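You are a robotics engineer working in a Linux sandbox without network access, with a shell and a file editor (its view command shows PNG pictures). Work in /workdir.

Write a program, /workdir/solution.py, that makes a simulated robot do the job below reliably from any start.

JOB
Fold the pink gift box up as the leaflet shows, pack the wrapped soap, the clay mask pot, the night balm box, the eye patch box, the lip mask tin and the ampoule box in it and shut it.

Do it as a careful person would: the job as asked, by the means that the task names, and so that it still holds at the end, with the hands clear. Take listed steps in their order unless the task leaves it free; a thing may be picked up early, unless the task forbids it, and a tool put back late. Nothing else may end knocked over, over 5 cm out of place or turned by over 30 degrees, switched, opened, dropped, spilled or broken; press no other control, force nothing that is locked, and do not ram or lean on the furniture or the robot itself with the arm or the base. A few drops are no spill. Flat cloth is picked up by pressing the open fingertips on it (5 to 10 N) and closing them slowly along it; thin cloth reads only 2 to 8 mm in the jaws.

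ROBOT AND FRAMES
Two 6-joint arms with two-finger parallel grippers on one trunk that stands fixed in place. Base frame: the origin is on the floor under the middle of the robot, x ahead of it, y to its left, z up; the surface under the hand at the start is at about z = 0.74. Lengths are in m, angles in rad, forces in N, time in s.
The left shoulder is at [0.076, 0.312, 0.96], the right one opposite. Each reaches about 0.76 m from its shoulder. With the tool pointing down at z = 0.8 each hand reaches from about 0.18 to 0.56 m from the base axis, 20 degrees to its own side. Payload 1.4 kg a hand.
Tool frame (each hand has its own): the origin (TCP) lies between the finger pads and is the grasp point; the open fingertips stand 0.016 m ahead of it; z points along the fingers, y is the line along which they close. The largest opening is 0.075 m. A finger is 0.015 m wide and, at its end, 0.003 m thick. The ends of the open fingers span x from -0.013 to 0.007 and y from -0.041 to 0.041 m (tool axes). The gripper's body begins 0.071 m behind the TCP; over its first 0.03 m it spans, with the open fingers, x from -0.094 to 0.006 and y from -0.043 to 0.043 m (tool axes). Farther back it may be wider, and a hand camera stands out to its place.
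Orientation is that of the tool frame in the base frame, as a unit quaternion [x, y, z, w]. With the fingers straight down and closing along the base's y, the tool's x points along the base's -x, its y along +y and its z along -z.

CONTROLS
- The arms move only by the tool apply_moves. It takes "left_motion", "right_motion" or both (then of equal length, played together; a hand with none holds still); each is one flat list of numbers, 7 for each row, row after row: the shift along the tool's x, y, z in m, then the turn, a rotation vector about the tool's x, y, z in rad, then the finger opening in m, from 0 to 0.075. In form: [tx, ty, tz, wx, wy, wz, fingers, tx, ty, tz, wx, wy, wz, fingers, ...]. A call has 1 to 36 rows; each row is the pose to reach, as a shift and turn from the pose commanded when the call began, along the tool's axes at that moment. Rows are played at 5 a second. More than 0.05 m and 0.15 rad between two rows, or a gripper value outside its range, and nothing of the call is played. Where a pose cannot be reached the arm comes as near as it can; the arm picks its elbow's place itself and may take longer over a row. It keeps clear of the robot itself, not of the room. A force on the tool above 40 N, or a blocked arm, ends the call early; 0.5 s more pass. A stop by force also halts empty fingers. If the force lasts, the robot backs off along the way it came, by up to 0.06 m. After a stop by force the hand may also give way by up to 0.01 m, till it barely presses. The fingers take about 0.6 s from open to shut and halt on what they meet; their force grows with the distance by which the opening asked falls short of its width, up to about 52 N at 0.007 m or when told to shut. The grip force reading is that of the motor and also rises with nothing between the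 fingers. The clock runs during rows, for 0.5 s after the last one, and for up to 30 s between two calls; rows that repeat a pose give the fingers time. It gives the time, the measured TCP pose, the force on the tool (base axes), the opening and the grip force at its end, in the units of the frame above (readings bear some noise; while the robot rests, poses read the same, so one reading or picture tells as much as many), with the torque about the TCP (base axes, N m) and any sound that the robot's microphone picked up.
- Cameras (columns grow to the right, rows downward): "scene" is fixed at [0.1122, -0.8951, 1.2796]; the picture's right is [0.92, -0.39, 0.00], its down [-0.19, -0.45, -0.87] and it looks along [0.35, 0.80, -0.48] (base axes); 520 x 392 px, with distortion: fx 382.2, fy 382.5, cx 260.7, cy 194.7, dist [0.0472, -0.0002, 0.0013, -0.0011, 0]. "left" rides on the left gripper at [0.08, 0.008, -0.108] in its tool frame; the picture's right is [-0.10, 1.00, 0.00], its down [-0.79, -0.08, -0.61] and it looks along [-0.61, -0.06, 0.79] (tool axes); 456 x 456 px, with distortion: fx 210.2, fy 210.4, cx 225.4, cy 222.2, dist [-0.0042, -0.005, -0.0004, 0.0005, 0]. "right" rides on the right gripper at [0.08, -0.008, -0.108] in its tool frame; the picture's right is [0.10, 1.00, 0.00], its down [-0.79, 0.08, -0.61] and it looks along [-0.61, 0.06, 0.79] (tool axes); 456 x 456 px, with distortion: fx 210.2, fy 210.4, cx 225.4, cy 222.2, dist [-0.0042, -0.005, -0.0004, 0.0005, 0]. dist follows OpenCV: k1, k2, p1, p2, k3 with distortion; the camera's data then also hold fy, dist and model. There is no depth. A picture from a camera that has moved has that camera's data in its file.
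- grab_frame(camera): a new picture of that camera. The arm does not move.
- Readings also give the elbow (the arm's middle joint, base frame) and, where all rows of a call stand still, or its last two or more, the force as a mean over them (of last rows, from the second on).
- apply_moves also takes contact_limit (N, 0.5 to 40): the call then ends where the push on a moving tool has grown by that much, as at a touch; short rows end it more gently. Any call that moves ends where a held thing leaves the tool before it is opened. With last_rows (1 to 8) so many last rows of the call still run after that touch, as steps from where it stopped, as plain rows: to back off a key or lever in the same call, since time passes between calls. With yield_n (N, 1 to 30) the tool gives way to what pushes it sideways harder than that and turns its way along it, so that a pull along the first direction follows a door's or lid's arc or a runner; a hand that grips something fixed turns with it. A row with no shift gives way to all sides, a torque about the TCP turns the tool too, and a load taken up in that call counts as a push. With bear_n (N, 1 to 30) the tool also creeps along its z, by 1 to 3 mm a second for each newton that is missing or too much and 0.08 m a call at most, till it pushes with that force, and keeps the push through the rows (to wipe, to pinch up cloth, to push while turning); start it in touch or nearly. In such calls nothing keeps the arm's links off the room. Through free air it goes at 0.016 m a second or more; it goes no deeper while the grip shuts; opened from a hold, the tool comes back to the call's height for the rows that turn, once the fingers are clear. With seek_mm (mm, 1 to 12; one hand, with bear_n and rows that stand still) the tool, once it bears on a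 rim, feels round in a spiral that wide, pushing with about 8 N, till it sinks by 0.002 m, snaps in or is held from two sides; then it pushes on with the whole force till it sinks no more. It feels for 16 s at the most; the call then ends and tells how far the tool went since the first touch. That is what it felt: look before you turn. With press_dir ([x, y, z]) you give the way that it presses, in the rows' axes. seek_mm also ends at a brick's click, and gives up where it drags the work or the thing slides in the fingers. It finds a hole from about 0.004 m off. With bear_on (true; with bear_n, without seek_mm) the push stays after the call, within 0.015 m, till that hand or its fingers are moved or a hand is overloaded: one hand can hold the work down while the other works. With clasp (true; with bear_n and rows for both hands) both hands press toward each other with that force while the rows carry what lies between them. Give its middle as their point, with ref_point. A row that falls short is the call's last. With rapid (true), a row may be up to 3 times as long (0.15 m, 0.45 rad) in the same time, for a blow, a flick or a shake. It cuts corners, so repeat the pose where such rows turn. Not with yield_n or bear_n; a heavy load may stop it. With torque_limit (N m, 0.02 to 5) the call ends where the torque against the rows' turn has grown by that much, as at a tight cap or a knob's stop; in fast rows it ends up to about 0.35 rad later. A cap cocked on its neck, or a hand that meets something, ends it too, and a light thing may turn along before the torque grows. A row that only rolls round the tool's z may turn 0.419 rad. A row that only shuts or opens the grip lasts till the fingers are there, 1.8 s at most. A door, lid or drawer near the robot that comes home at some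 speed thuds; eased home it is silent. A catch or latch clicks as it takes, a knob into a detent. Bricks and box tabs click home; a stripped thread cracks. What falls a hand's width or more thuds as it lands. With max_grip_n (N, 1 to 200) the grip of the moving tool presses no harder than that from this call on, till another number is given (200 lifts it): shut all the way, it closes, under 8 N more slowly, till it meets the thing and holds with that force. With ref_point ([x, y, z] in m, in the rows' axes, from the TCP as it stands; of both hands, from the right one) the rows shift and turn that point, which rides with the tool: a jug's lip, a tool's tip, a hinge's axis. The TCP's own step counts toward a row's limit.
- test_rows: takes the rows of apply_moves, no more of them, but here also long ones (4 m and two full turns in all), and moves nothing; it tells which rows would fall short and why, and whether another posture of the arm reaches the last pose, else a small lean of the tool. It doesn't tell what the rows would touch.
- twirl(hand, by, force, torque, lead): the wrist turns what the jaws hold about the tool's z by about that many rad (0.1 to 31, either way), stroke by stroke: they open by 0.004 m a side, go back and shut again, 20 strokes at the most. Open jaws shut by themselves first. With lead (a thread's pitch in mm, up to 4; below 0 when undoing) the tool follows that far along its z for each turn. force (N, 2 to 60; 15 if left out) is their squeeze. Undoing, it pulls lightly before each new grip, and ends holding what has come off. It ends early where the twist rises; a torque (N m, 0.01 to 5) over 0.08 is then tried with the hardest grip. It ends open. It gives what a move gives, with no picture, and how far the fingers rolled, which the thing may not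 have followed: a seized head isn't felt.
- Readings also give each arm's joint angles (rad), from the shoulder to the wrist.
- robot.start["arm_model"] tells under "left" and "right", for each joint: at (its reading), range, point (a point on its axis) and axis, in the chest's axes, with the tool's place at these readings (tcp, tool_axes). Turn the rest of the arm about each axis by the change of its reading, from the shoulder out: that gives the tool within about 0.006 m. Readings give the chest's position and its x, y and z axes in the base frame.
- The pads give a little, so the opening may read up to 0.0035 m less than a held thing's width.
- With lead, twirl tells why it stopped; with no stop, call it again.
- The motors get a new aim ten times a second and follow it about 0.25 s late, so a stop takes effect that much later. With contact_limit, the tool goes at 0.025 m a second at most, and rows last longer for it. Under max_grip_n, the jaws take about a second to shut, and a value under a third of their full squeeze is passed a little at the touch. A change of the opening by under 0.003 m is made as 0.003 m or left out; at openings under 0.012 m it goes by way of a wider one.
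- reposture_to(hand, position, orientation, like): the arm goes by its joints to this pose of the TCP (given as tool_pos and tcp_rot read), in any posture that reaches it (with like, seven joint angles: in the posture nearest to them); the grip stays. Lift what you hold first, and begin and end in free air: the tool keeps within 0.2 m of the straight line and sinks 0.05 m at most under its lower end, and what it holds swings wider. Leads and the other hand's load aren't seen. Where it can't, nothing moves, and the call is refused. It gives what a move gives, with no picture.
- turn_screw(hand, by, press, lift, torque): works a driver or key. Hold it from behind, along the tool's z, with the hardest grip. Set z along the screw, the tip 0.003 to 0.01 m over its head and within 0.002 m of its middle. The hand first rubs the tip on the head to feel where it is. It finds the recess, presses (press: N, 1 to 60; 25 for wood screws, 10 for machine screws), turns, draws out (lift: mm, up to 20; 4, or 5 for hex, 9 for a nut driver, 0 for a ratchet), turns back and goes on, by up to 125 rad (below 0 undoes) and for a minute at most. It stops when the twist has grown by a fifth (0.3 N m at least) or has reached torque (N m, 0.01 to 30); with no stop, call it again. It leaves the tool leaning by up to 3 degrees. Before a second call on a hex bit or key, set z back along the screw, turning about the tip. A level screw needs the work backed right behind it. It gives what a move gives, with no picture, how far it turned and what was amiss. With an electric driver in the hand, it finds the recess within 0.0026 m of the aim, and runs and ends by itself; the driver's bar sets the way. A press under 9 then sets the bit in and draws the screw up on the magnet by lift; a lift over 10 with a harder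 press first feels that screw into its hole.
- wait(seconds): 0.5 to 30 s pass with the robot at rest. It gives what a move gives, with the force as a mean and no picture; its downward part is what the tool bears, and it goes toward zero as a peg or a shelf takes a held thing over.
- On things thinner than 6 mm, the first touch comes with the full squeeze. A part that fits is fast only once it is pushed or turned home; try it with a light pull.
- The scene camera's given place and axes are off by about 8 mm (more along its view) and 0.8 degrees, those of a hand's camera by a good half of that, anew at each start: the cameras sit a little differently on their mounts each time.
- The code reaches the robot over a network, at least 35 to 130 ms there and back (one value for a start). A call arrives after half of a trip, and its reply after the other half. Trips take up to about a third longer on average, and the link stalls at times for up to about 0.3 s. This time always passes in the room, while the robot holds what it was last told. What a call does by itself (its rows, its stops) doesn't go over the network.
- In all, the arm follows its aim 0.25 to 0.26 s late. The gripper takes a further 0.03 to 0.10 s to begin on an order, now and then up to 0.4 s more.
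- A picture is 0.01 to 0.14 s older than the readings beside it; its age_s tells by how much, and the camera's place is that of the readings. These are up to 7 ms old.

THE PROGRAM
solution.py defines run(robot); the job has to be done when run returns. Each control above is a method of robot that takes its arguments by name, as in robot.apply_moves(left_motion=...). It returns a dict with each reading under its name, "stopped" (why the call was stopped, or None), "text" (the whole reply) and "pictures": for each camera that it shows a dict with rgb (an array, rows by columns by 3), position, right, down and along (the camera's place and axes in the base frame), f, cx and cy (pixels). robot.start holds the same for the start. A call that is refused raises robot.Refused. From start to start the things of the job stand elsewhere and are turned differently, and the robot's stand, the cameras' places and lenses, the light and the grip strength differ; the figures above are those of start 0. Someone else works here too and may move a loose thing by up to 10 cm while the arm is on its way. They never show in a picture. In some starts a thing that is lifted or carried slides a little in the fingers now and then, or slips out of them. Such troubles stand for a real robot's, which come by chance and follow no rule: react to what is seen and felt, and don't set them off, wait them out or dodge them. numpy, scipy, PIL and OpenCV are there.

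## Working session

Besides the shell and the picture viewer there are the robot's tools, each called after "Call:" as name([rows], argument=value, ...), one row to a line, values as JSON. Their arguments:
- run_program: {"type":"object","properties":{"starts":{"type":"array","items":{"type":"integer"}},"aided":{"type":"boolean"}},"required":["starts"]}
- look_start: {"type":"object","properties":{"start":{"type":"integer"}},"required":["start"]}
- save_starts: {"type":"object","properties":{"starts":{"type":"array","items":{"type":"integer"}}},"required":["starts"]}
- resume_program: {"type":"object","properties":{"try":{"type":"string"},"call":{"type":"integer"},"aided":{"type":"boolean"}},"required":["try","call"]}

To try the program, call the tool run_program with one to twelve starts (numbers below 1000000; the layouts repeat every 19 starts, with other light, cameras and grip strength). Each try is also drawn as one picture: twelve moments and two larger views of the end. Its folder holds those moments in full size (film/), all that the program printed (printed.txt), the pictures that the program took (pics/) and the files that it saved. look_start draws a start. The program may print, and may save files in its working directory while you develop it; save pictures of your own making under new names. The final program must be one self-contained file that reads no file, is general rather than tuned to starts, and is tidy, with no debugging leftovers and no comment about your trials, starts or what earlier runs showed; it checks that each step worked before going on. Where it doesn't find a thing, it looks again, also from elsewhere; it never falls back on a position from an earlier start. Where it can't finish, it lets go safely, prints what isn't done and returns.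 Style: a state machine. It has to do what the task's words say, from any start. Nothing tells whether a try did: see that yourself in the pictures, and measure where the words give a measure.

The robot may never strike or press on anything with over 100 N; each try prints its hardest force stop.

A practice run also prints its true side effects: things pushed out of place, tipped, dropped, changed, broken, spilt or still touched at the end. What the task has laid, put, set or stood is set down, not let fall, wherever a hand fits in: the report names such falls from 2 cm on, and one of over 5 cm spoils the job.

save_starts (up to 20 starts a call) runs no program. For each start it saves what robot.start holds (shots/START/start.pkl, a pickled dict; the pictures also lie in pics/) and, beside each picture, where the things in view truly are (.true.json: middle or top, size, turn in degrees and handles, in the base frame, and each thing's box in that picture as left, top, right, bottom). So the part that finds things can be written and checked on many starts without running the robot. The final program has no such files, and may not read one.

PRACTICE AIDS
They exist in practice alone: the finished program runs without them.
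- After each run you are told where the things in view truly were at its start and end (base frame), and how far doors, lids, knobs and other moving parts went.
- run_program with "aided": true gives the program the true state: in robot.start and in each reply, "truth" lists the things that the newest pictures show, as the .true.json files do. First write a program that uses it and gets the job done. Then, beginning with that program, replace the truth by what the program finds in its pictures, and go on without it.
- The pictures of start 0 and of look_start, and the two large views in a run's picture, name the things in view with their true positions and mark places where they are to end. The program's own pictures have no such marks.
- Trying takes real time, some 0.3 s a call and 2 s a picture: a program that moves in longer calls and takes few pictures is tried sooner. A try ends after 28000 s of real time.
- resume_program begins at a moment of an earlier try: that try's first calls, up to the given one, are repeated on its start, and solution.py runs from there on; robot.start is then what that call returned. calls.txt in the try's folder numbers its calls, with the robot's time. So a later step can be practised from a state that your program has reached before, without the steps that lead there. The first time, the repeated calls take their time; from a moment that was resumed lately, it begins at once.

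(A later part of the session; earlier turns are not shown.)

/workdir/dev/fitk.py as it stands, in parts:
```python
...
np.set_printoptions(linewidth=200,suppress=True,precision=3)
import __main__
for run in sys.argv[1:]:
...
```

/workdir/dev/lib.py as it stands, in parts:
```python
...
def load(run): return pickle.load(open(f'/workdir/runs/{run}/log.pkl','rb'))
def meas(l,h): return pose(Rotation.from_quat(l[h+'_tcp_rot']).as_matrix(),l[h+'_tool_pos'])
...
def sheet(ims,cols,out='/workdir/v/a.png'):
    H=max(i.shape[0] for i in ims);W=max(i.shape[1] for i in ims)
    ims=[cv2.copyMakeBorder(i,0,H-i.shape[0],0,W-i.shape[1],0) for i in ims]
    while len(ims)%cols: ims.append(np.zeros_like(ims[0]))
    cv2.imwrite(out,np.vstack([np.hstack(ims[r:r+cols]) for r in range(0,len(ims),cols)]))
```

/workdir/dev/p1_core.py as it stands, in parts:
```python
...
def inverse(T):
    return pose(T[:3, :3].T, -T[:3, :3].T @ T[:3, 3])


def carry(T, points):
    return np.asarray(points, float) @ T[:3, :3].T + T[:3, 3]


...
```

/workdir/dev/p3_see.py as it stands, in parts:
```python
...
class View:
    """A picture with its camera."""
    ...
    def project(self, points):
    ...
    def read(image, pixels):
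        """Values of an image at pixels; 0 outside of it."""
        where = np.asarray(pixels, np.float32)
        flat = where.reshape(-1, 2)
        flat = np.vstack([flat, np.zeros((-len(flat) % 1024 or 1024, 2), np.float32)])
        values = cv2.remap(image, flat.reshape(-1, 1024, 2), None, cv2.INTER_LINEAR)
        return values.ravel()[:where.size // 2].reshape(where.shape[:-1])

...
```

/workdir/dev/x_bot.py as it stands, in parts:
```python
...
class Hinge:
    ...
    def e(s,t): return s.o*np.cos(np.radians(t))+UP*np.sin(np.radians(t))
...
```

```bash
cd /workdir; cat dev/x_bot.py
```

```text
import pickle, json, os
np.set_printoptions(linewidth=200,suppress=True,precision=4)
LOG=open('log.txt','w') if 'runs' in os.getcwd() else None
def say(*a): print(*a,file=LOG,flush=True)
class Bot:
    def __init__(s,robot,resume=None):
        s.r=robot; s.last=robot.start; s.log={}
        if resume:
            s.log={k:v for k,v in pickle.load(open(f'/workdir/runs/{resume[0]}/log.pkl','rb')).items() if k<=resume[1]}
            e=s.log[resume[1]]; s.n=resume[1]; s.cmd=dict(e['cmd']); s.g=dict(e['g']); s.K=s.log[0]['K']; s.last=e['last']; s.T=dict(e['T']); s.mem=dict(e['mem'])
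            s.K={h:Kinematics(s.log[0]['start'],h) for h in HANDS}
        else:
            s.n=0; s.K={h:Kinematics(robot.start,h) for h in HANDS}; s.cmd={h:s.K[h].home.copy() for h in HANDS}; s.g={h:OPEN for h in HANDS}; s.T={}; s.mem={}
            s.note(robot.start,False); s.log[0]['K']=None; s.log[0]['start']={k:v for k,v in robot.start.items() if k!='pictures'}
    def note(s,r,inc=True):
        s.n+=inc
        if 'left_tool_pos' in r: s.last={k:v for k,v in r.items() if k!='pictures'}
        for t in r.get('truth') or []: s.T[t['name'].replace('pink gift box ','')]=t
        s.log[s.n]=dict(cmd=dict(s.cmd),g=dict(s.g),last=s.last,T=dict(s.T),mem=dict(s.mem),truth=r.get('truth'),pics={c:{k:v for k,v in p.items()} for c,p in r.get('pictures',{}).items()})
    def save(s): pickle.dump(s.log,open('log.pkl','wb'))
    def meas(s,h): return pose(Rotation.from_quat(s.last[h+'_tcp_rot']).as_matrix(),s.last[h+'_tool_pos'])
    def q(s,h): return np.array(s.last[h+'_joint angles'])[Kinematics.JOINTS]
    def pic(s,c):
        r=s.r.grab_frame(camera=c); s.note(r); return r['pictures'][c]
    def box(s):
        b=s.T['pink gift box']; return pose(turn(UP,np.radians(b['yaw']+180)),[*b['centre'][:2],0.74])
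    def angles(s,fresh=True):
        tr=s.log[s.n]['truth'] or []
        o=' '.join(f"{t['name'][14:]}={t['now']:.1f};" for t in tr if 'now' in t and (abs(t['now'])>0.15))
        b=[t for t in tr if t['name']=='pink gift box']
        return (f"box {b[0]['centre']} {b[0]['yaw']} {b[0]['tilt'] or ''} " if b else '')+o
    def go(s,left=None,right=None,gl=None,gr=None,step=0.03,astep=0.12,hold=0,tag=None,**kw):
        P={h:([p] if isinstance(p,(np.ndarray,tuple)) else list(p)) for h,p in (('left',left),('right',right)) if p is not None}
        for h,g in (('left',gl),('right',gr)):
            if g is not None:
                s.g[h]=g; P.setdefault(h,[s.cmd[h]])
        m=max(len(p) for p in P.values()); G={}
        for h in P:
            P[h]=[s.cmd[h]]+P[h]+[P[h][-1]]*(m-len(P[h])); G[h]=[]
            for i,p in enumerate(P[h]):
                if isinstance(p,tuple): P[h][i],s.g[h]=p
                G[h].append(s.g[h])
        rows={h:[] for h in P}; W={h:[] for h in P}
        for i in range(m):
            n=max(1,*[int(np.ceil(max(np.array(apart(P[h][i],P[h][i+1]))/[step,astep]))) for h in P])
            for h in P:
                rows[h]+=[blend(P[h][i],P[h][i+1],k/n) for k in range(1,n+1)]; W[h]+=list(np.linspace(G[h][i],G[h][i+1],n+1)[1:])
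        for h in P:
            rows[h]+=[rows[h][-1]]*hold; W[h]+=[W[h][-1]]*hold
            q=s.q(h); worst=0; 
            for T in rows[h]:
                q,e=s.K[h].solve(T,q); worst=max(worst,e)
            if worst>0.001 or q[2]<0.45 or q[2]>2.85: raise RuntimeError(f'reach {h} {worst:.3f} {q}')
        N=len(next(iter(rows.values())))
        for a in range(0,N,36):
            args={}; I0={h:inverse(s.cmd[h]) for h in P}
            for h in P:
                I=inverse(s.cmd[h]); L=[]
                for T,g in zip(rows[h][a:a+36],W[h][a:a+36]):
                    D=I@T; L+=[*D[:3,3],*rot_log(D[:3,:3]),min(max(g,0),OPEN)]
                args[h+'_motion']=[float(x) for x in L]; s.cmd[h]=rows[h][a:a+36][-1]
            r=s.r.apply_moves(**args,**kw); s.note(r)
            if r['stopped']:
                for h in P:
                    M=s.meas(h)
                    if "row's line" in r['stopped']:
                        pts=[blend(A,Bq,t) for A,Bq in zip([inverse(I0[h])]+rows[h][a:a+35],rows[h][a:a+36]) for t in np.linspace(0,1,11)]
                        s.cmd[h]=min(pts,key=lambda T:np.linalg.norm(T[:3,3]-M[:3,3]))
                    else: s.cmd[h]=M
                s.log[s.n]['cmd']=dict(s.cmd)
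                break
        o=f"#{s.n} {tag} "
        for h in P:
            M=s.meas(h); o+=f"{h[0]}: tip {(carry(M,TIP)*1000).round(1)} err {((carry(M,TIP)-carry(s.cmd[h],TIP))*1000).round(1)} F {s.last[h+'_force']} w {s.last[h+'_gripper_width']*1000:.1f} "
        extra=[str(v)[:60] for k,v in r.items() if k=='stopped' and v or 'sound' in k or 'hear' in k]
        if tag is not None or (extra and 'contact_limit' not in kw): say(o,*extra,s.angles())
        return r
def lean(heading,tilt,roll=0):
    """fingers tilted from straight down towards heading (deg); roll about the fingers"""
    h=np.radians(heading); t=np.radians(tilt); d=np.array([np.cos(h),np.sin(h),0])
    return axes(d*np.sin(t)-UP*np.cos(t),-d*np.cos(t)-UP*np.sin(t))@turn(UP,np.radians(roll))
def run(robot):
    b=Bot(robot,globals().get('RESUME'))
    try: main(b)
    except RuntimeError as e: say('ERR',e,b.n)
    finally: b.save()

ST=int(os.getcwd().split('start')[-1].split('_')[0]) if 'start' in os.getcwd() else 0
def touch(b,h,depth=0.02,limit=5):
    T=b.cmd[h].copy(); T[2,3]-=depth
    b.go(**{h:T},step=0.002,contact_limit=limit)
    return b.meas(h)
def shift(T,d): 
    T=T.copy(); T[:3,3]+=d; return T
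def down(b,h): return [float(x) for x in b.cmd[h][:3,:3].T@-UP]
def roll_of(b,h,a):
    """deg by which the closing axis is tipped about axis a"""
    y=b.meas(h)[:3,1]; o=np.cross(UP,a); y=y*np.sign(y@o)
    return np.degrees(np.arcsin(y[2]))
def about(T,p,a,deg):
    R=turn(a,np.radians(deg)); return pose(R,p-R@p)@T
def corners(w): return np.array([[x,s*(w/2+t),0.016] for x in(-0.004,0.007) for s in(1,-1) for t in(0,0.003)])
def lowest(T,w): return carry(T,corners(w))[:,2].min()-0.74
def above(T,w,z):
    return shift(T,UP*max(0,z-lowest(T,w)))

KJ=np.array([180,330,160,20,10,10.])
def loaded(b,h,T,point,force):
    """command that makes the tool stand at T while force acts on it at point"""
    K=b.K[h]; q,m=K.solve(T,b.q(h))
    if m>0.001: raise RuntimeError(f'reach(load) {h} {m:.3f} {q}')
    _,J=K.jacobian(q); w=np.r_[force,np.cross(point-T[:3,3],force)]
    return K.forward(q-J.T@w/KJ)
def claw(b,h,H,o,cam,p,t0,phi,ang,close=None,N=22,f=7,L=0.052,dz=-0.0008,pitch=0,log=True):
    a=np.cross(o,UP); R0=axes(-UP,cam); sg=np.sign(R0[:,1]@o); R0=R0@turn([0,1,0],np.radians(pitch)); pin=H-(p+0.003)*o+UP*dz
    cx=0.007 if pitch<-2 else -0.004 if pitch>2 else 0.0015
    def at(r,w): return tool_at(pin,turn(a,np.radians(r))@R0,np.array([cx,-sg*(w/2+0.003),0.016]))
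    def s(t): 
        if log: say(f"  {t} ang {ang():.1f} w {b.last[h+'_gripper_width']*1000:.1f} g {b.last[h+'_grip_force']} F {b.last[h+'_force']} roll {roll_of(b,h,-a):.1f} box {b.T['pink gift box']['centre'][:2]}")
    flat=t0<4; r0=-2 if flat else 1.0; w=0.0745
    gap=0.0745-p-L*np.cos(np.radians(t0)); pin=pin+o*0.0
    T=at(r0,w); b.go(**{h:shift(T,UP*(0.02+L*np.sin(np.radians(min(t0,90))))),'g'+h[0]:w})
    b.go(**{h:shift(T,UP*0.008)},hold=1)
    where=lambda r: pin+o*0.037*np.clip((0-r)/2,0,1) if flat else pin
    b.go(**{h:loaded(b,h,T,where(r0),UP*N)},step=0.004,astep=0.03,hold=1); s('down')
    w=0.0745-max(gap,0)
    b.go(**{h:loaded(b,h,at(r0,w),where(r0),UP*N),'g'+h[0]:0.0},step=0.002,hold=5,max_grip_n=f); s('sq')
    r=r0
    for top in list(range(12,phi,11))+[phi]:
        w=b.last[h+'_gripper_width']
        b.go(**{h:[loaded(b,h,at(x,w),where(x),UP*N) for x in np.linspace(r,top,int((top-r)/2)+1)[1:]]}); s(top); r=top
        if b.last[h+'_gripper_width']<w-0.012: break
    for w in close or []:
        w0=b.last[h+'_gripper_width']
        if w>w0-0.003: continue
        b.go(**{h:loaded(b,h,at(r,w),pin,UP*N),'g'+h[0]:w},step=0.004,hold=1,max_grip_n=10); s(f'close {w}')
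    w=b.last[h+'_gripper_width']; b.go(**{h:shift(at(r,w),UP*0.004)},hold=0)
    b.go(**{h:shift(at(r,0.0745),UP*0.006),'g'+h[0]:0.0745},hold=1,max_grip_n=200)
    b.go(**{h:[shift(at(r,0.0745),UP*0.05),shift(at(0,0.0745),UP*0.07)]}); s('free')

class Hinge:
    """a flat-lying crease: at (u,v) mm in the box frame, outward o"""
    def __init__(s,b,name,at,o,L,cam,alpha=0,h='right'):
        s.b,s.name,s.at,s.o0,s.L,s.cam,s.alpha,s.h=b,name,at,o,L/1000,cam,alpha,h; s.look()
    def look(s):
        B=s.b.box(); s.H=carry(B,[s.at[0]/1000,s.at[1]/1000,0.001]); s.o=B[:3,:2]@np.array(s.o0,float); s.a=np.cross(s.o,UP); s.c=B[:3,:2]@np.array(s.cam,float)
    def ang(s): return sum(s.b.T[n]['now'] for n in s.name.split('+'))
    def e(s,t): return s.o*np.cos(np.radians(t))+UP*np.sin(np.radians(t))
    def R(s,t,alpha=None): return axes(-s.e(t),s.c)@turn([0,1,0],np.radians(s.alpha if alpha is None else alpha))
    def sg(s): return np.sign(s.R(90)[:,1]@s.o)
    def say(s,t):
        b,h=s.b,s.h; x=b.T['pink gift box']; M=b.meas(h)
        say(f"  #{b.n} {t}: ang {s.ang():.1f} w {b.last[h+'_gripper_width']*1000:.1f} g {b.last[h+'_grip_force']} F {b.last[h+'_force']} tool {np.degrees(np.arctan2(-M[2,2],-M[:3,2]@s.o)):.1f} low {lowest(M,b.last[h+'_gripper_width'])*1000:.1f} box {x['centre']} {x['yaw']} {x['tilt']}")
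def mv(b,h,path,g=None,**kw): return b.go(**{h:path,'g'+h[0]:g},**kw)

def hull(w):
    P=[[x,sy*(w/2+0.003),0.016] for x in(-0.004,0.007) for sy in(1,-1)]
    P+=[[x,sy*0.043,z] for x in(-0.094,0.006) for sy in(1,-1) for z in(-0.071,-0.101)]
    P+=[[0.1,sy*0.03,z] for sy in(1,-1) for z in(-0.09,-0.13)]
    return np.array(P)
def can(b,h,path,w=0.0,clear=0.012):
    K=b.K[h]; T=path[0]; az=np.arctan2(T[1,3]-K.point[0][1],T[0,3]-0.06)
    for r0 in (0,1.5,-1.5):
        q=np.array([az,0.5,1.8,0.8,1.57,r0]); n=0
        for T in path:
            q,m=K.solve(T,q)
            if m>1e-3 or not 0.7<q[2]<2.75 or (q<K.range[:,0]+0.06).any() or (q>K.range[:,1]-0.06).any() or carry(T,hull(w)[4:])[:,2].min()<0.74+clear: break
            n+=1
        if n: return n
    return 0
def scoop(k,p=0.014,N=22,f=6,phi=26,rate=8,close=None):
    b,h=k.b,k.h; k.look(); sg=k.sg(); t0=k.ang(); pin=k.H-(p+0.003)*k.o-UP*0.0008; w=0.0745; r0=-2 if t0<3 else 0 if t0<8 else 3
    def at(r,w): return tool_at(pin,k.R(90+r,0),np.array([0.0015,-sg*(w/2+0.003),0.016]))
    where=lambda r: pin+k.o*0.037*np.clip((0-r)/2,0,1)
    rs=np.arange(0,phi+1,2); phi=rs[can(b,h,[at(r,0.06) for r in rs])-1]
    T=at(r0,w); mv(b,h,shift(T,UP*(0.03+k.L*np.sin(np.radians(t0)))),w,max_grip_n=200); mv(b,h,shift(T,UP*0.012),hold=1)
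    mv(b,h,loaded(b,h,T,where(r0),UP*N),step=0.004,astep=0.03,hold=1); k.say(f'down phi {phi}')
    w=p+k.L*np.cos(np.radians(t0))
    mv(b,h,loaded(b,h,at(r0,w),where(r0),UP*N),0.0,step=0.002,hold=4,max_grip_n=f); k.say('sq')
    w=b.last[h+'_gripper_width']
    mv(b,h,[loaded(b,h,at(x,w),where(x),UP*N) for x in np.linspace(r0,phi,int((phi-r0)/rate)+2)[1:]],astep=0.149); k.say('rolled')
    w=b.last[h+'_gripper_width']; w2=min(0.0745,w+0.012)
    mv(b,h,[(shift(at(phi*0.6,w2),UP*0.006),w2),(shift(at(phi*0.3,0.0745),UP*0.03),0.0745),shift(at(0,0.0745),UP*0.07)],max_grip_n=200); k.say('free')
def under(k,tt=50,dmax=0.026,f=25):
    """slide the outer finger under the edge, shut while rising; ends pinched with the panel at tt"""
    b,h=k.b,k.h; k.look(); sg=k.sg(); t0=k.ang(); R=k.R(tt); E=k.H+k.L*k.e(t0)-UP*0.001
    gam=np.radians(90-tt+t0); d=min(dmax*np.sin(gam),(E[2]-0.744-0.003*np.cos(np.radians(tt)))/np.sin(np.radians(tt)))
    w=max(d/np.tan(gam),0)+0.014
    pad=lambda w: np.array([0.0015,sg*w/2,0.016])
    tip=E-d*k.e(tt)
    T=tool_at(tip,R,pad(w)); back=0.006*k.o+d*k.e(tt)-UP*(d*k.e(tt))[2]
    mv(b,h,shift(T,back+UP*0.05),w+0.01,max_grip_n=200); mv(b,h,shift(T,back+UP*0.004),w+0.004,hold=1); k.say(f'low d {d*1000:.1f}')
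    mv(b,h,(shift(T,-0.002*k.o),w),step=0.004); k.say('in')
    w1=w-0.012; tip=tip-0.002*k.o; mv(b,h,(tool_at(tip,R,pad(w1)),w1),step=0.002); k.say('near')
    k.look(); dep=max(d,0.004)/np.sin(gam)*0.9; r=k.L-dep; path=[]
    for t in np.linspace(t0,tt,7)[1:]:
        ww=dep*np.sin(np.radians(tt-t))+0.0015
        path.append(tool_at(k.H+r*k.e(t),R,pad(ww)*[1,-1,1]))
    mv(b,h,path[:3],0.0,max_grip_n=f); k.say('half'); mv(b,h,path[3:],hold=1); k.say(f'up r {r*1000:.0f}')
    return r
def held(k,r,t): return tool_at(k.H+r*k.e(t)-UP*0.002,k.R(t))
def swing(k,r,t0,tops):
    b,h=k.b,k.h
    for t1 in tops:
        mv(b,h,[held(k,r,t) for t in np.linspace(t0,t1,int(abs(t1-t0)/6)+2)[1:]]); k.say(t1); t0=t1
def release(k,w=0.02,lift=0.06):
    b,h=k.b,k.h; mv(b,h,b.cmd[h],w,max_grip_n=200); mv(b,h,shift(b.cmd[h],-lift*b.cmd[h][:3,2])); k.say('released')
def options(k,r=0.03):
    """feasible pinch ranges by lean along the crease"""
    out=[]
    for al in (-35,-20,0,20,35):
        k.alpha=al; up=can(k.b,k.h,[held(k,r,t) for t in range(90,170,5)]); dn=can(k.b,k.h,[held(k,r,t) for t in range(90,25,-5)])
        out.append((al,95-5*dn,85+5*up))
    k.alpha=0; return out
def shove(b,h,B0,B1):
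    """move the pinched box from B0 to B1"""
    G=inverse(B0)@b.cmd[h]; n=int(max(np.array(apart(B0,B1))/[0.015,0.08]))+1
    mv(b,h,[blend(B0,B1,t)@G for t in np.linspace(0,1,n+1)[1:]],hold=1)
def boxpose(x,y,psi): return pose(turn(UP,np.radians(psi)),[x,y,0.74])

def claw(k,target=150,wait=2.5,c=0.008,N=None,f=None,phimax=50,quiet=False):
    b,h=k.b,k.h; k.look(); sg=k.sg(); t0=k.ang(); w=0.0745
    p=min(w-c-k.L*np.cos(np.radians(t0)),0.65*k.L); pin=k.H-(p+0.003)*k.o-UP*0.0008
    r0=-2 if t0<9 else 1 if t0<16 else 4
    N=N or (22 if t0<3 else 18); f=f or (6 if t0<3 else 4)
    def at(r,w): return tool_at(pin,k.R(90+r,0),np.array([0.0015,-sg*(w/2+0.003),0.016]))
    where=lambda r: pin+k.o*0.037*np.clip((1-r)/3,0,1)
    rs=[r for r in range(0,phimax+1,2) if r<=22 or 90+r+np.degrees(np.arcsin(p*np.cos(np.radians(r))/k.L))<=target+1]
    if t0<3: rs=rs[:17]
    phi=rs[can(b,h,[at(r,0.06) for r in rs])-1]
    T=at(r0,w); mv(b,h,shift(T,UP*(0.025+k.L*np.sin(np.radians(min(t0,90))))),w,max_grip_n=200); mv(b,h,shift(T,UP*0.012),hold=1)
    mv(b,h,loaded(b,h,T,where(r0),UP*N),step=0.004,astep=0.03,hold=1); o=f"t0 {t0:.1f} p {p*1000:.0f} phi {phi} | down F {b.last[h+'_force']} tool {np.degrees(np.arctan2(-b.meas(h)[2,2],-b.meas(h)[:3,2]@k.o)):.1f}"
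    def s(t): return f" | {t} {k.ang():.1f} w {b.last[h+'_gripper_width']*1000:.1f} g {b.last[h+'_grip_force']} Fz {b.last[h+'_force'][2]}"
    w=p+k.L*np.cos(np.radians(t0))
    mv(b,h,loaded(b,h,at(r0,w),where(r0),UP*N),0.0,step=0.002,hold=4,max_grip_n=f); o+=s('sq')
    w=b.last[h+'_gripper_width']; w1=w
    mv(b,h,[loaded(b,h,at(x,w),where(x),UP*N) for x in np.linspace(r0,phi,int((phi-r0)/8)+2)[1:]],astep=0.149); o+=s('roll')
    if t0>=25:
        for i in range(3):
            w=b.last[h+'_gripper_width']
            mv(b,h,loaded(b,h,at(phi,w),pin,UP*N),0.0,max_grip_n=f if i==0 else 9,hold=4,step=0.006); o+=s('cl')
            if i and b.last[h+'_gripper_width']>w-0.002: break
    if t0>=3: b.note(b.r.wait(seconds=wait)); o+=s('held')
    w=b.last[h+'_gripper_width']
    mv(b,h,[(shift(at(phi,w+0.002),UP*0.005),w+0.002),(shift(at(phi*0.8,0.0745),UP*0.008),0.0745),shift(at(phi*0.4,0.0745),UP*0.035),shift(at(0,0.0745),UP*0.075)],max_grip_n=200,step=0.012)
    x=b.T['pink gift box']; say(f"  #{b.n} {k.name} {o} => {k.ang():.1f} box {x['centre'][:2]} {x['yaw']}")
def fold(k,goal=85,tries=6,**kw):
    mv(k.b,k.h,tool_at(k.H+UP*0.09,k.R(90,0)),0.0745)
    for i in range(tries):
        if k.ang()>=goal: return True
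        claw(k,**kw)
```

View /workdir/start0/pics/000_scene.png

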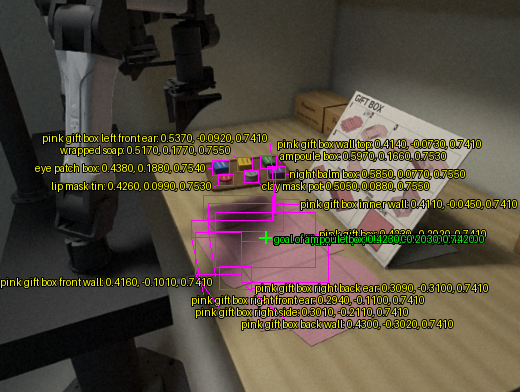

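```bash
cd /workdir; ls v | head -50; ls runs/023_start0 runs/023_start0/pics | head -40; cat dev/t1.py; tail -30 solution.py
```

```text
a.png
all0.png
all1.png
b.png
r10.png
r12.png
r21.png
r8.png
runs/023_start0:
calls.txt
film
film.png
log.pkl
log.txt
pics
printed.txt
solution.py

runs/023_start0/pics:
000_left.json
000_left.png
000_right.json
000_right.png
000_scene.json
000_scene.png
004_right.json
004_right.png
006_right.json
006_right.png
008_right.json
008_right.png
011_right.json
011_right.png
013_right.json
013_right.png
015_right.json
015_right.png
018_right.json
018_right.png
020_right.json
020_right.png
022_right.json
022_right.png
025_right.json
025_right.png
027_right.json
027_right.png
029_scene.json
exec(open('/workdir/dev/lib.py').read())
ims=[]
for run in ('023_start0','023_start9','023_start14'):
    L=load(run); print(run)
    for n,e in L.items():
        if 'right' not in e['pics']: continue
        v=View(e['pics']['right']); M=meas(e['last'],'right'); v.pivot=carry(M,TIP); box=truebox(L[0]['T'])
        pk=v.pink[:170][v.light[:170]>3.3]; lo,hi=np.percentile(pk,[5,90]); v.level=0.1 if n else 0.1; v.contrast=0.55
        v.doubt=[0.01]*3+[0.1]*3; P0=v.pose.copy(); t=time.time()
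        r=fit_box([v],box,[1e-6]*3,reaches=(25,20,14,10,7,5,3,3))
        D=v.pose@inverse(P0); tip=carry(M,TIP); dp=(carry(D,tip)-tip)*1000; dw=np.degrees(rot_log(D[:3,:3]))
        print(n,f"{e['mem'].get('tag','-'):8s} dtip",dp.round(1),'rot',dw.round(1),'| tool',(M[:3,:3].T@dp).round(1),(M[:3,:3].T@dw).round(1),f'ag {r.agreement:.0f} sd',(r.spread[3:6]*1000).round(1),'F',e['last']['right_force'])
        if run=='023_start9' and n in (0,3,13,26): ims.append(draw(v,box,1.5))
sheet(ims,2)
    for i in range(tries):
        if k.ang()>=goal: return True
        claw(k,**kw)
def main(b):
    h='right'; B=b.box(); P=lambda u,v,z: carry(B,np.array([u,v,z])/1000); u,v=B[:3,0],B[:3,1]
    b.mem['tag']='start'
    def shot(T,tag,**kw):
        try: mv(b,h,T,hold=1,**kw)
        except RuntimeError as e: say('skip',tag,e); return
        b.mem['tag']=tag; b.pic(h); say(b.n,tag,b.last['right_force'])
    mv(b,h,shift(b.cmd[h],[0.05,-0.1,-0.05]))
    V=lambda cam,roll=0,al=0: turn(v,np.radians(roll))@axes(-UP,cam)@turn([0,1,0],np.radians(al))
    shot(tool_at(P(0,-20,160),V(-v)),'high')
    shot(tool_at(P(-100,-20,70),V(-v)),'near')
    shot(tool_at(P(-100,-20,70),V(-v,25)),'near+25')
    shot(tool_at(P(-80,-20,70),V(-v,-20)),'near-20')
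    shot(tool_at(P(0,-20,90),V(u)),'cam+u')
    shot(tool_at(P(0,40,90),V(v)),'cam+v')
    shot(tool_at(P(0,-40,90),V(u,0,25)),'al+25')
    shot(tool_at(P(0,-40,90),V(u,0,-20)),'al-20')
    shot(tool_at(P(0,-200,90),turn(u,0.6)@V(u)),'lat+')
    shot(tool_at(P(0,-200,90),turn(u,-0.6)@V(u)),'lat-')
    shot(tool_at(P(100,-20,70),V(-v,-45)),'far-45')
    shot(tool_at(P(100,-20,70),V(-v)),'far')
    T=tool_at(P(115,-20,0),V(-v,2))
    shot(shift(T,UP*0.012),'far12')
    shot(shift(T,UP*0.0),'far0',step=0.004)
    for N in (10,22): shot(loaded(b,h,T,P(115,-20,0),UP*N),f'press{N}',step=0.004)
    shot(shift(T,UP*0.012),'far12b')
    mv(b,h,shift(T,UP*0.1)); b.pic('scene')
```

```bash
cd /workdir; cat > dev/t2.py <<'EOF'
exec(open('/workdir/dev/lib.py').read())
ims=[]
for run,n in (('023_start0',3),('023_start9',3),('023_start14',3),('023_start14',0)):
    L=load(run); ks=[k for k in L if 'right' in L[k]['pics'] and k>=n]; e=L[ks[0]]
    v=View(e['pics']['right']); M=meas(e['last'],'right'); w=e['last']['right_gripper_width']
    im=cv2.resize((255*(v.rgb[...,::-1]/255.)**0.5).astype(np.uint8),None,fx=2,fy=2,interpolation=cv2.INTER_CUBIC)
    for s in (1,-1):
        for x in (-0.004,0.007):
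            for t in (0,0.003):
                p=v.project(carry(M,[x,s*(w/2+t),0.016])); cv2.circle(im,tuple(int(a) for a in (p*2+0.5).round()),1,(0,255,0),-1)
    ims.append(im[380:])
    print(run,(inverse(M)@v.pose).round(3)[:3].tolist(),v.focal,v.centre)
sheet(ims,2)
EOF
python3 dev/t2.py
```

```text
023_start0 [[0.099, -0.787, -0.609, 0.08], [0.995, 0.078, 0.061, -0.009], [-0.001, -0.612, 0.791, -0.108]] [210.2 210.4] [225.4 222.2]
023_start9 [[0.098, -0.787, -0.609, 0.079], [0.995, 0.077, 0.061, -0.01], [-0.001, -0.613, 0.79, -0.108]] [210.2 210.4] [225.4 222.2]
023_start14 [[0.101, -0.788, -0.608, 0.079], [0.995, 0.08, 0.061, -0.007], [0.0, -0.611, 0.792, -0.108]] [210.2 210.4] [225.4 222.2]
023_start14 [[0.099, -0.787, -0.609, 0.081], [0.995, 0.079, 0.059, -0.007], [0.002, -0.612, 0.791, -0.109]] [210.2 210.4] [225.4 222.2]
```

View /workdir/v/a.png

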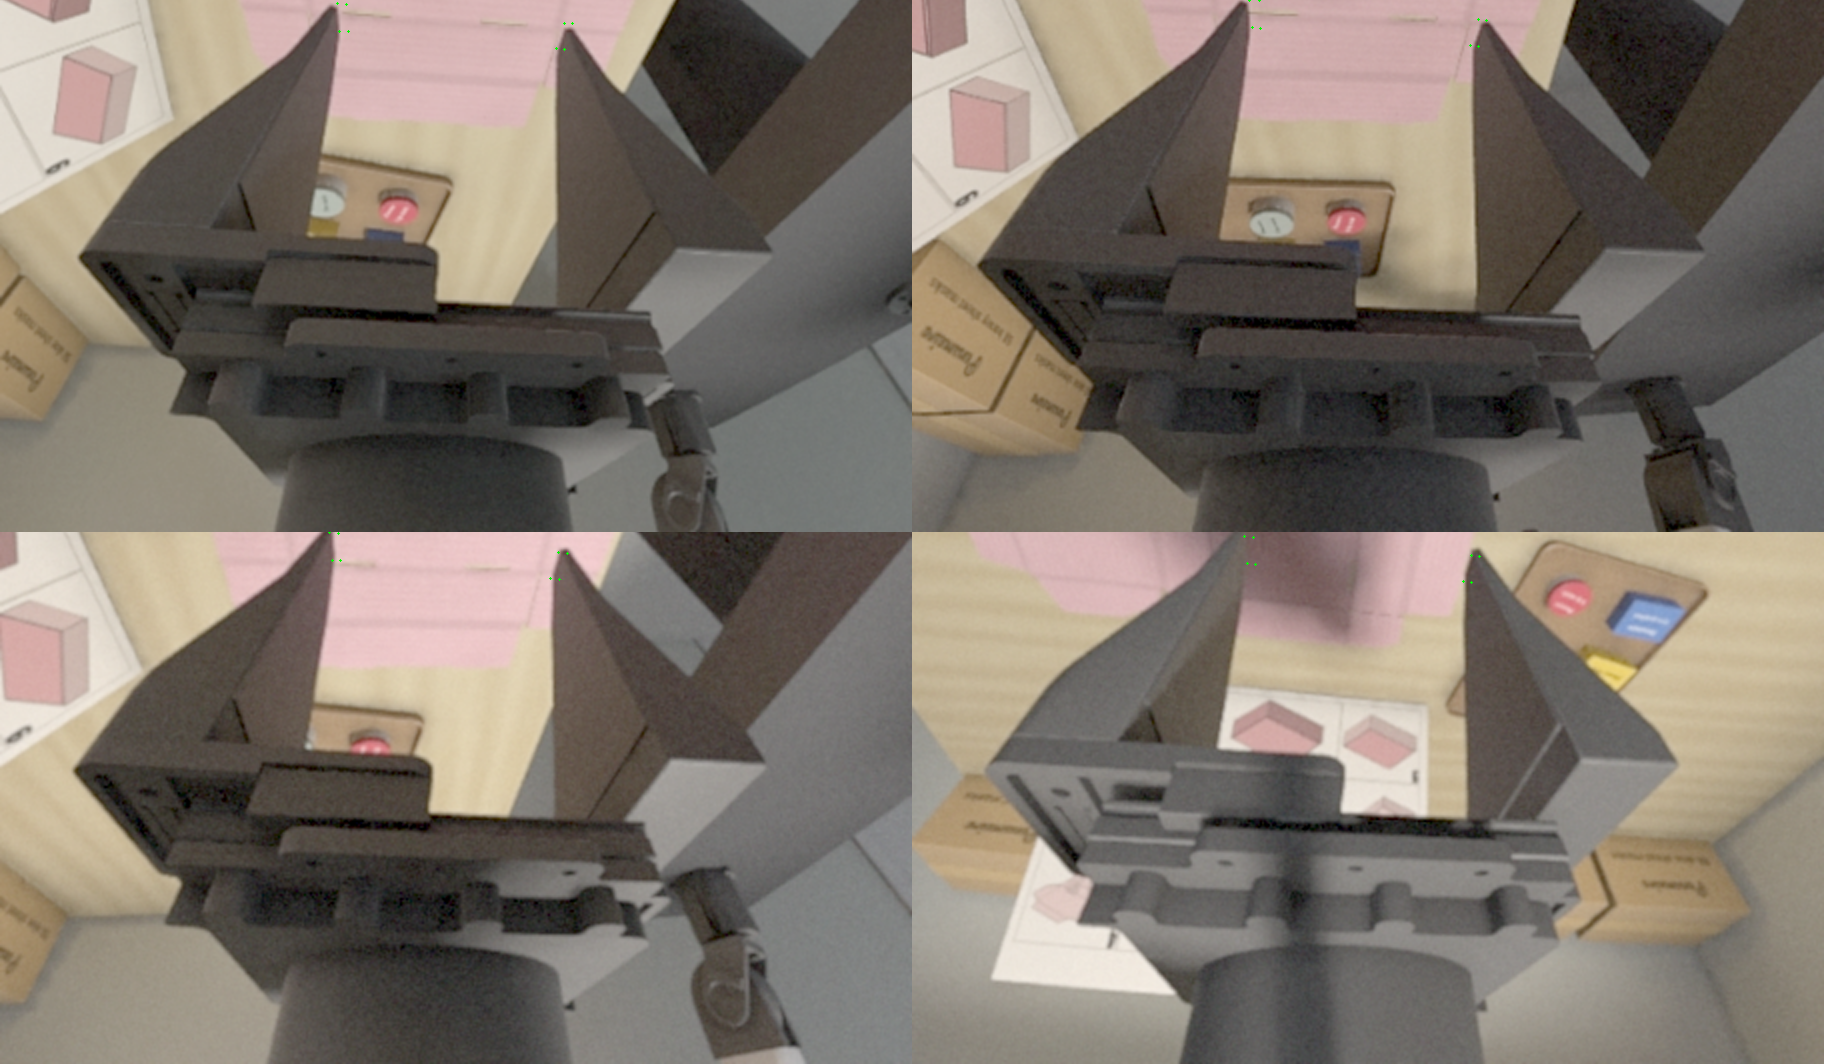

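```bash
cd /workdir; cat > dev/t2.py <<'EOF'
exec(open('/workdir/dev/lib.py').read())
for k in range(19):
    T={}
    for f in glob.glob(f'shots/{k}/pics/*.true.json'):
        d=json.load(open(f)); d=d if isinstance(d,list) else d.get('things',d)
        for t in d: T[t['name']]=t
    b=T['pink gift box']
    oth={n:t for n,t in T.items() if 'gift box' not in n}
    if k==0: print({n:t for n,t in oth.items()})
    items=[t['centre'] for n,t in oth.items() if any(w in n for w in ('soap','mask','box')) and 'goal' not in n]
    rad=sorted(round(math.hypot(c[0]-0.06,c[1]-0.3),2) for c in items)
    print(k,b['centre'][:2],(b['yaw']+360)%360-180,[(n[:8],t['centre'][:2],t.get('yaw')) for n,t in oth.items() if 'tray' in n or 'leaf' in n],rad)
EOF
python3 dev/t2.py; cat dev/rect.py | head -30; cat dev/tilt.py
```

```text
{'wrapped soap': {'name': 'wrapped soap', 'centre': [0.517, 0.177, 0.755], 'size': [0.06, 0.042, 0.022], 'yaw': -103.0, 'tilt': 0, 'foot_top_z': [0.744, 0.766], 'box': [85, 243, 116, 261]}, 'clay mask pot': {'name': 'clay mask pot', 'centre': [0.505, 0.088, 0.755], 'size': [0.046, 0.046, 0.022], 'yaw': -86.0, 'tilt': 0, 'foot_top_z': [0.744, 0.766], 'box': [51, 243, 76, 262]}, 'night balm box': {'name': 'night balm box', 'centre': [0.585, 0.077, 0.755], 'size': [0.046, 0.046, 0.022], 'yaw': -104.0, 'tilt': 0, 'foot_top_z': [0.744, 0.766], 'box': [64, 264, 89, 281]}, 'eye patch box': {'name': 'eye patch box', 'centre': [0.438, 0.188, 0.754], 'size': [0.056, 0.044, 0.02], 'yaw': -94.0, 'tilt': 0, 'foot_top_z': [0.744, 0.764], 'box': [71, 217, 108, 239]}, 'lip mask tin': {'name': 'lip mask tin', 'centre': [0.426, 0.099, 0.753], 'size': [0.042, 0.042, 0.018], 'yaw': -107.0, 'tilt': 0, 'foot_top_z': [0.744, 0.762], 'box': [35, 217, 61, 236]}, 'ampoule box': {'name':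 'ampoule box', 'centre': [0.597, 0.166, 0.753], 'size': [0.06, 0.034, 0.018], 'yaw': -95.0, 'tilt': 0, 'foot_top_z': [0.744, 0.762]}}
0 [0.423, -0.202] 4.0 [] [0.39, 0.42, 0.47, 0.49, 0.55, 0.57]
1 [0.417, -0.141] 0.0 [('goods tr', [0.558, 0.167], -88.0)] [0.43, 0.46, 0.5, 0.53, 0.58, 0.6]
2 [0.385, -0.135] -29.0 [] [0.37, 0.4, 0.45, 0.48, 0.53, 0.55]
3 [0.382, -0.294] 20.0 [] [0.37, 0.42, 0.43, 0.48, 0.51, 0.55]
4 [0.374, -0.272] -15.0 [] [0.42, 0.46, 0.5, 0.53, 0.58, 0.6]
5 [0.446, -0.199] -4.0 [('goods tr', [0.512, 0.2], -81.0)] [0.37, 0.41, 0.45, 0.48, 0.53, 0.55]
6 [0.356, -0.243] 1.0 [] [0.34, 0.39, 0.42, 0.45, 0.5, 0.53]
7 [0.457, -0.307] 5.0 [] [0.41, 0.45, 0.48, 0.52, 0.55, 0.59]
8 [0.49, -0.119] -23.0 [] [0.49, 0.49, 0.57, 0.57, 0.65, 0.65]
9 [0.409, -0.27] -7.0 [('goods tr', [0.518, 0.08], -98.0)] [0.42, 0.45, 0.5, 0.52, 0.57, 0.6]
10 [0.428, -0.233] -14.0 [] [0.44, 0.48, 0.51, 0.55, 0.59, 0.62]
11 [0.401, -0.216] 13.0 [] [0.4, 0.43, 0.47, 0.5, 0.55, 0.58]
12 [0.396, -0.145] -6.0 [] [0.39, 0.42, 0.47, 0.49, 0.55, 0.57]
13 [0.437, -0.239] -14.0 [] [0.39, 0.43, 0.47, 0.5, 0.54, 0.57]
14 [0.397, -0.091] 1.0 [] [0.38, 0.39, 0.46, 0.46, 0.54, 0.54]
15 [0.496, -0.226] -4.0 [] [0.5, 0.52, 0.58, 0.59, 0.66, 0.67]
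16 [0.386, -0.267] -21.0 [] [0.41, 0.47, 0.48, 0.53, 0.56, 0.6]
17 [0.413, -0.183] 0.0 [] [0.39, 0.42, 0.47, 0.5, 0.55, 0.57]
18 [0.317, -0.258] 4.0 [('goods tr', [0.47, 0.085], -100.0)] [0.37, 0.41, 0.45, 0.48, 0.53, 0.55]
exec(open('/workdir/dev/p1_core.py').read()); import pickle
L=pickle.load(open('runs/004_start0/log.pkl','rb'))
def proj(p,X):
    d=X-p['position']; x=d@p['right'];y=d@p['down'];z=d@p['along']
    x=x/z;y=y/z;k1,k2,p1,p2,k3=p['dist'];r=x*x+y*y;k=1+k1*r+k2*r*r
    return np.stack([p['f']*(x*k+2*p1*x*y+p2*(r+2*x*x))+p['cx'],p['fy']*(y*k+p1*(r+2*y*y)+2*p2*x*y)+p['cy']],-1)
B=pose(turn(UP,np.radians(4.1)),[0.423,-0.2022,0.742])
s=3
v,u=np.meshgrid(np.arange(200,-330,-1/s),np.arange(170,-170,-1/s))
X=carry(B,np.stack([u,v,0*u],-1)/1000)
out=[]
for n in (8,10,12,21):
    p=list(L[n]['pics'].values())[0]
    m=proj(p,X).astype(np.float32)
    im=cv2.remap(p['rgb'][...,::-1].copy(),m[...,0],m[...,1],cv2.INTER_CUBIC)
    for a in range(-320,201,20):
        cv2.line(im,((200-a)*s,0),((200-a)*s,12),(0,255,255));cv2.putText(im,str(a),((200-a)*s-12,24),0,0.35,(0,255,255))
    for a in range(-160,161,20):
        cv2.line(im,(0,(170-a)*s),(12,(170-a)*s),(0,255,255));cv2.putText(im,str(a),(14,(170-a)*s+4),0,0.35,(0,255,255))
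    for vv in (74.5,126.5,131.3,-74.5,-126.5,-268.5): cv2.line(im,(int((200-vv)*s),0),(int((200-vv)*s),2000),(255,255,0))
    for uu in (96,-96,148,-148): cv2.line(im,(0,int((170-uu)*s)),(3000,int((170-uu)*s)),(255,255,0))
    cv2.imwrite(f'v/r{n}.png',im)
import sys,pickle,numpy as np
sys.path.insert(0,'/workdir/dev')
from p1_core import *
np.set_printoptions(linewidth=200,suppress=True,precision=3)
st=pickle.load(open('/workdir/shots/0/start.pkl','rb')); K=Kinematics(st,'right')
print(K.range.T); print(K.point); print(K.axis); print(K.home)
def ok(T):
    az=np.arctan2(T[1,3]+0.3,T[0,3]-0.06)
    for r0 in (0,1.5,-1.5):
        q,m=K.solve(T,[az,0.5,1.8,0.8,1.57,r0])
        if m<1e-3 and 0.7<q[2]<2.75 and (q>K.range[:,0]+0.06).all() and (q<K.range[:,1]-0.06).all(): return True
    return False
for r in (0.2,0.25,0.3,0.35,0.4,0.45,0.5):
    line=f'r {r}: '
    for od in (0,30,45,60,90,120,135,150,180):
        o=np.array([np.cos(np.radians(od)),np.sin(np.radians(od)),0]); a=np.cross(o,UP); H=np.array([0.06+r,-0.3,0.741]); best=(0,0,0)
        for c in (1,-1):
            good=[t for t in range(30,165,5) if ok(tool_at(H+0.028*(o*np.cos(np.radians(t))+UP*np.sin(np.radians(t))),axes(-(o*np.cos(np.radians(t))+UP*np.sin(np.radians(t))),c*a)))]
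            if len(good)>best[0]: best=(len(good),good[0],good[-1])
        line+=f'{od}:{best[1]}-{best[2]}  '
    print(line)
```

```bash
cd /workdir; cat > dev/top.py <<'EOF'
exec(open('/workdir/dev/lib.py').read())
def start(k): return pickle.load(open(f'/workdir/shots/{k}/start.pkl','rb'))
def topview(v,s=330,z=0.74):
    x,y=np.meshgrid(np.arange(0.85,0.0,-1/s),np.arange(0.5,-0.8,-1/s),indexing='ij')
    m=v.project(np.stack([x,y,0*x+z],-1)).astype(np.float32)
    im=cv2.remap((255*(v.rgb[...,::-1]/255.)**0.6).astype(np.uint8),m[...,0],m[...,1],cv2.INTER_LINEAR)
    for a in np.arange(0.1,0.81,0.1): cv2.line(im,(0,int((0.85-a)*s)),(8,int((0.85-a)*s)),(0,255,255))
    for yy in (0.3,-0.3): 
        for r in (0.004,0.5): cv2.circle(im,(int((0.5-yy)*s),int((0.85-0.06)*s)),int(r*s),(0,255,0))
    return im
if __name__=='__main__':
    ims=[]
    for k in range(19):
        im=topview(View(start(k)['pictures']['scene'])); cv2.putText(im,str(k),(5,20),0,0.7,(0,255,255),2); ims.append(im)
    sheet(ims,4)
EOF
python3 dev/top.py
```

```text
(no output)
```

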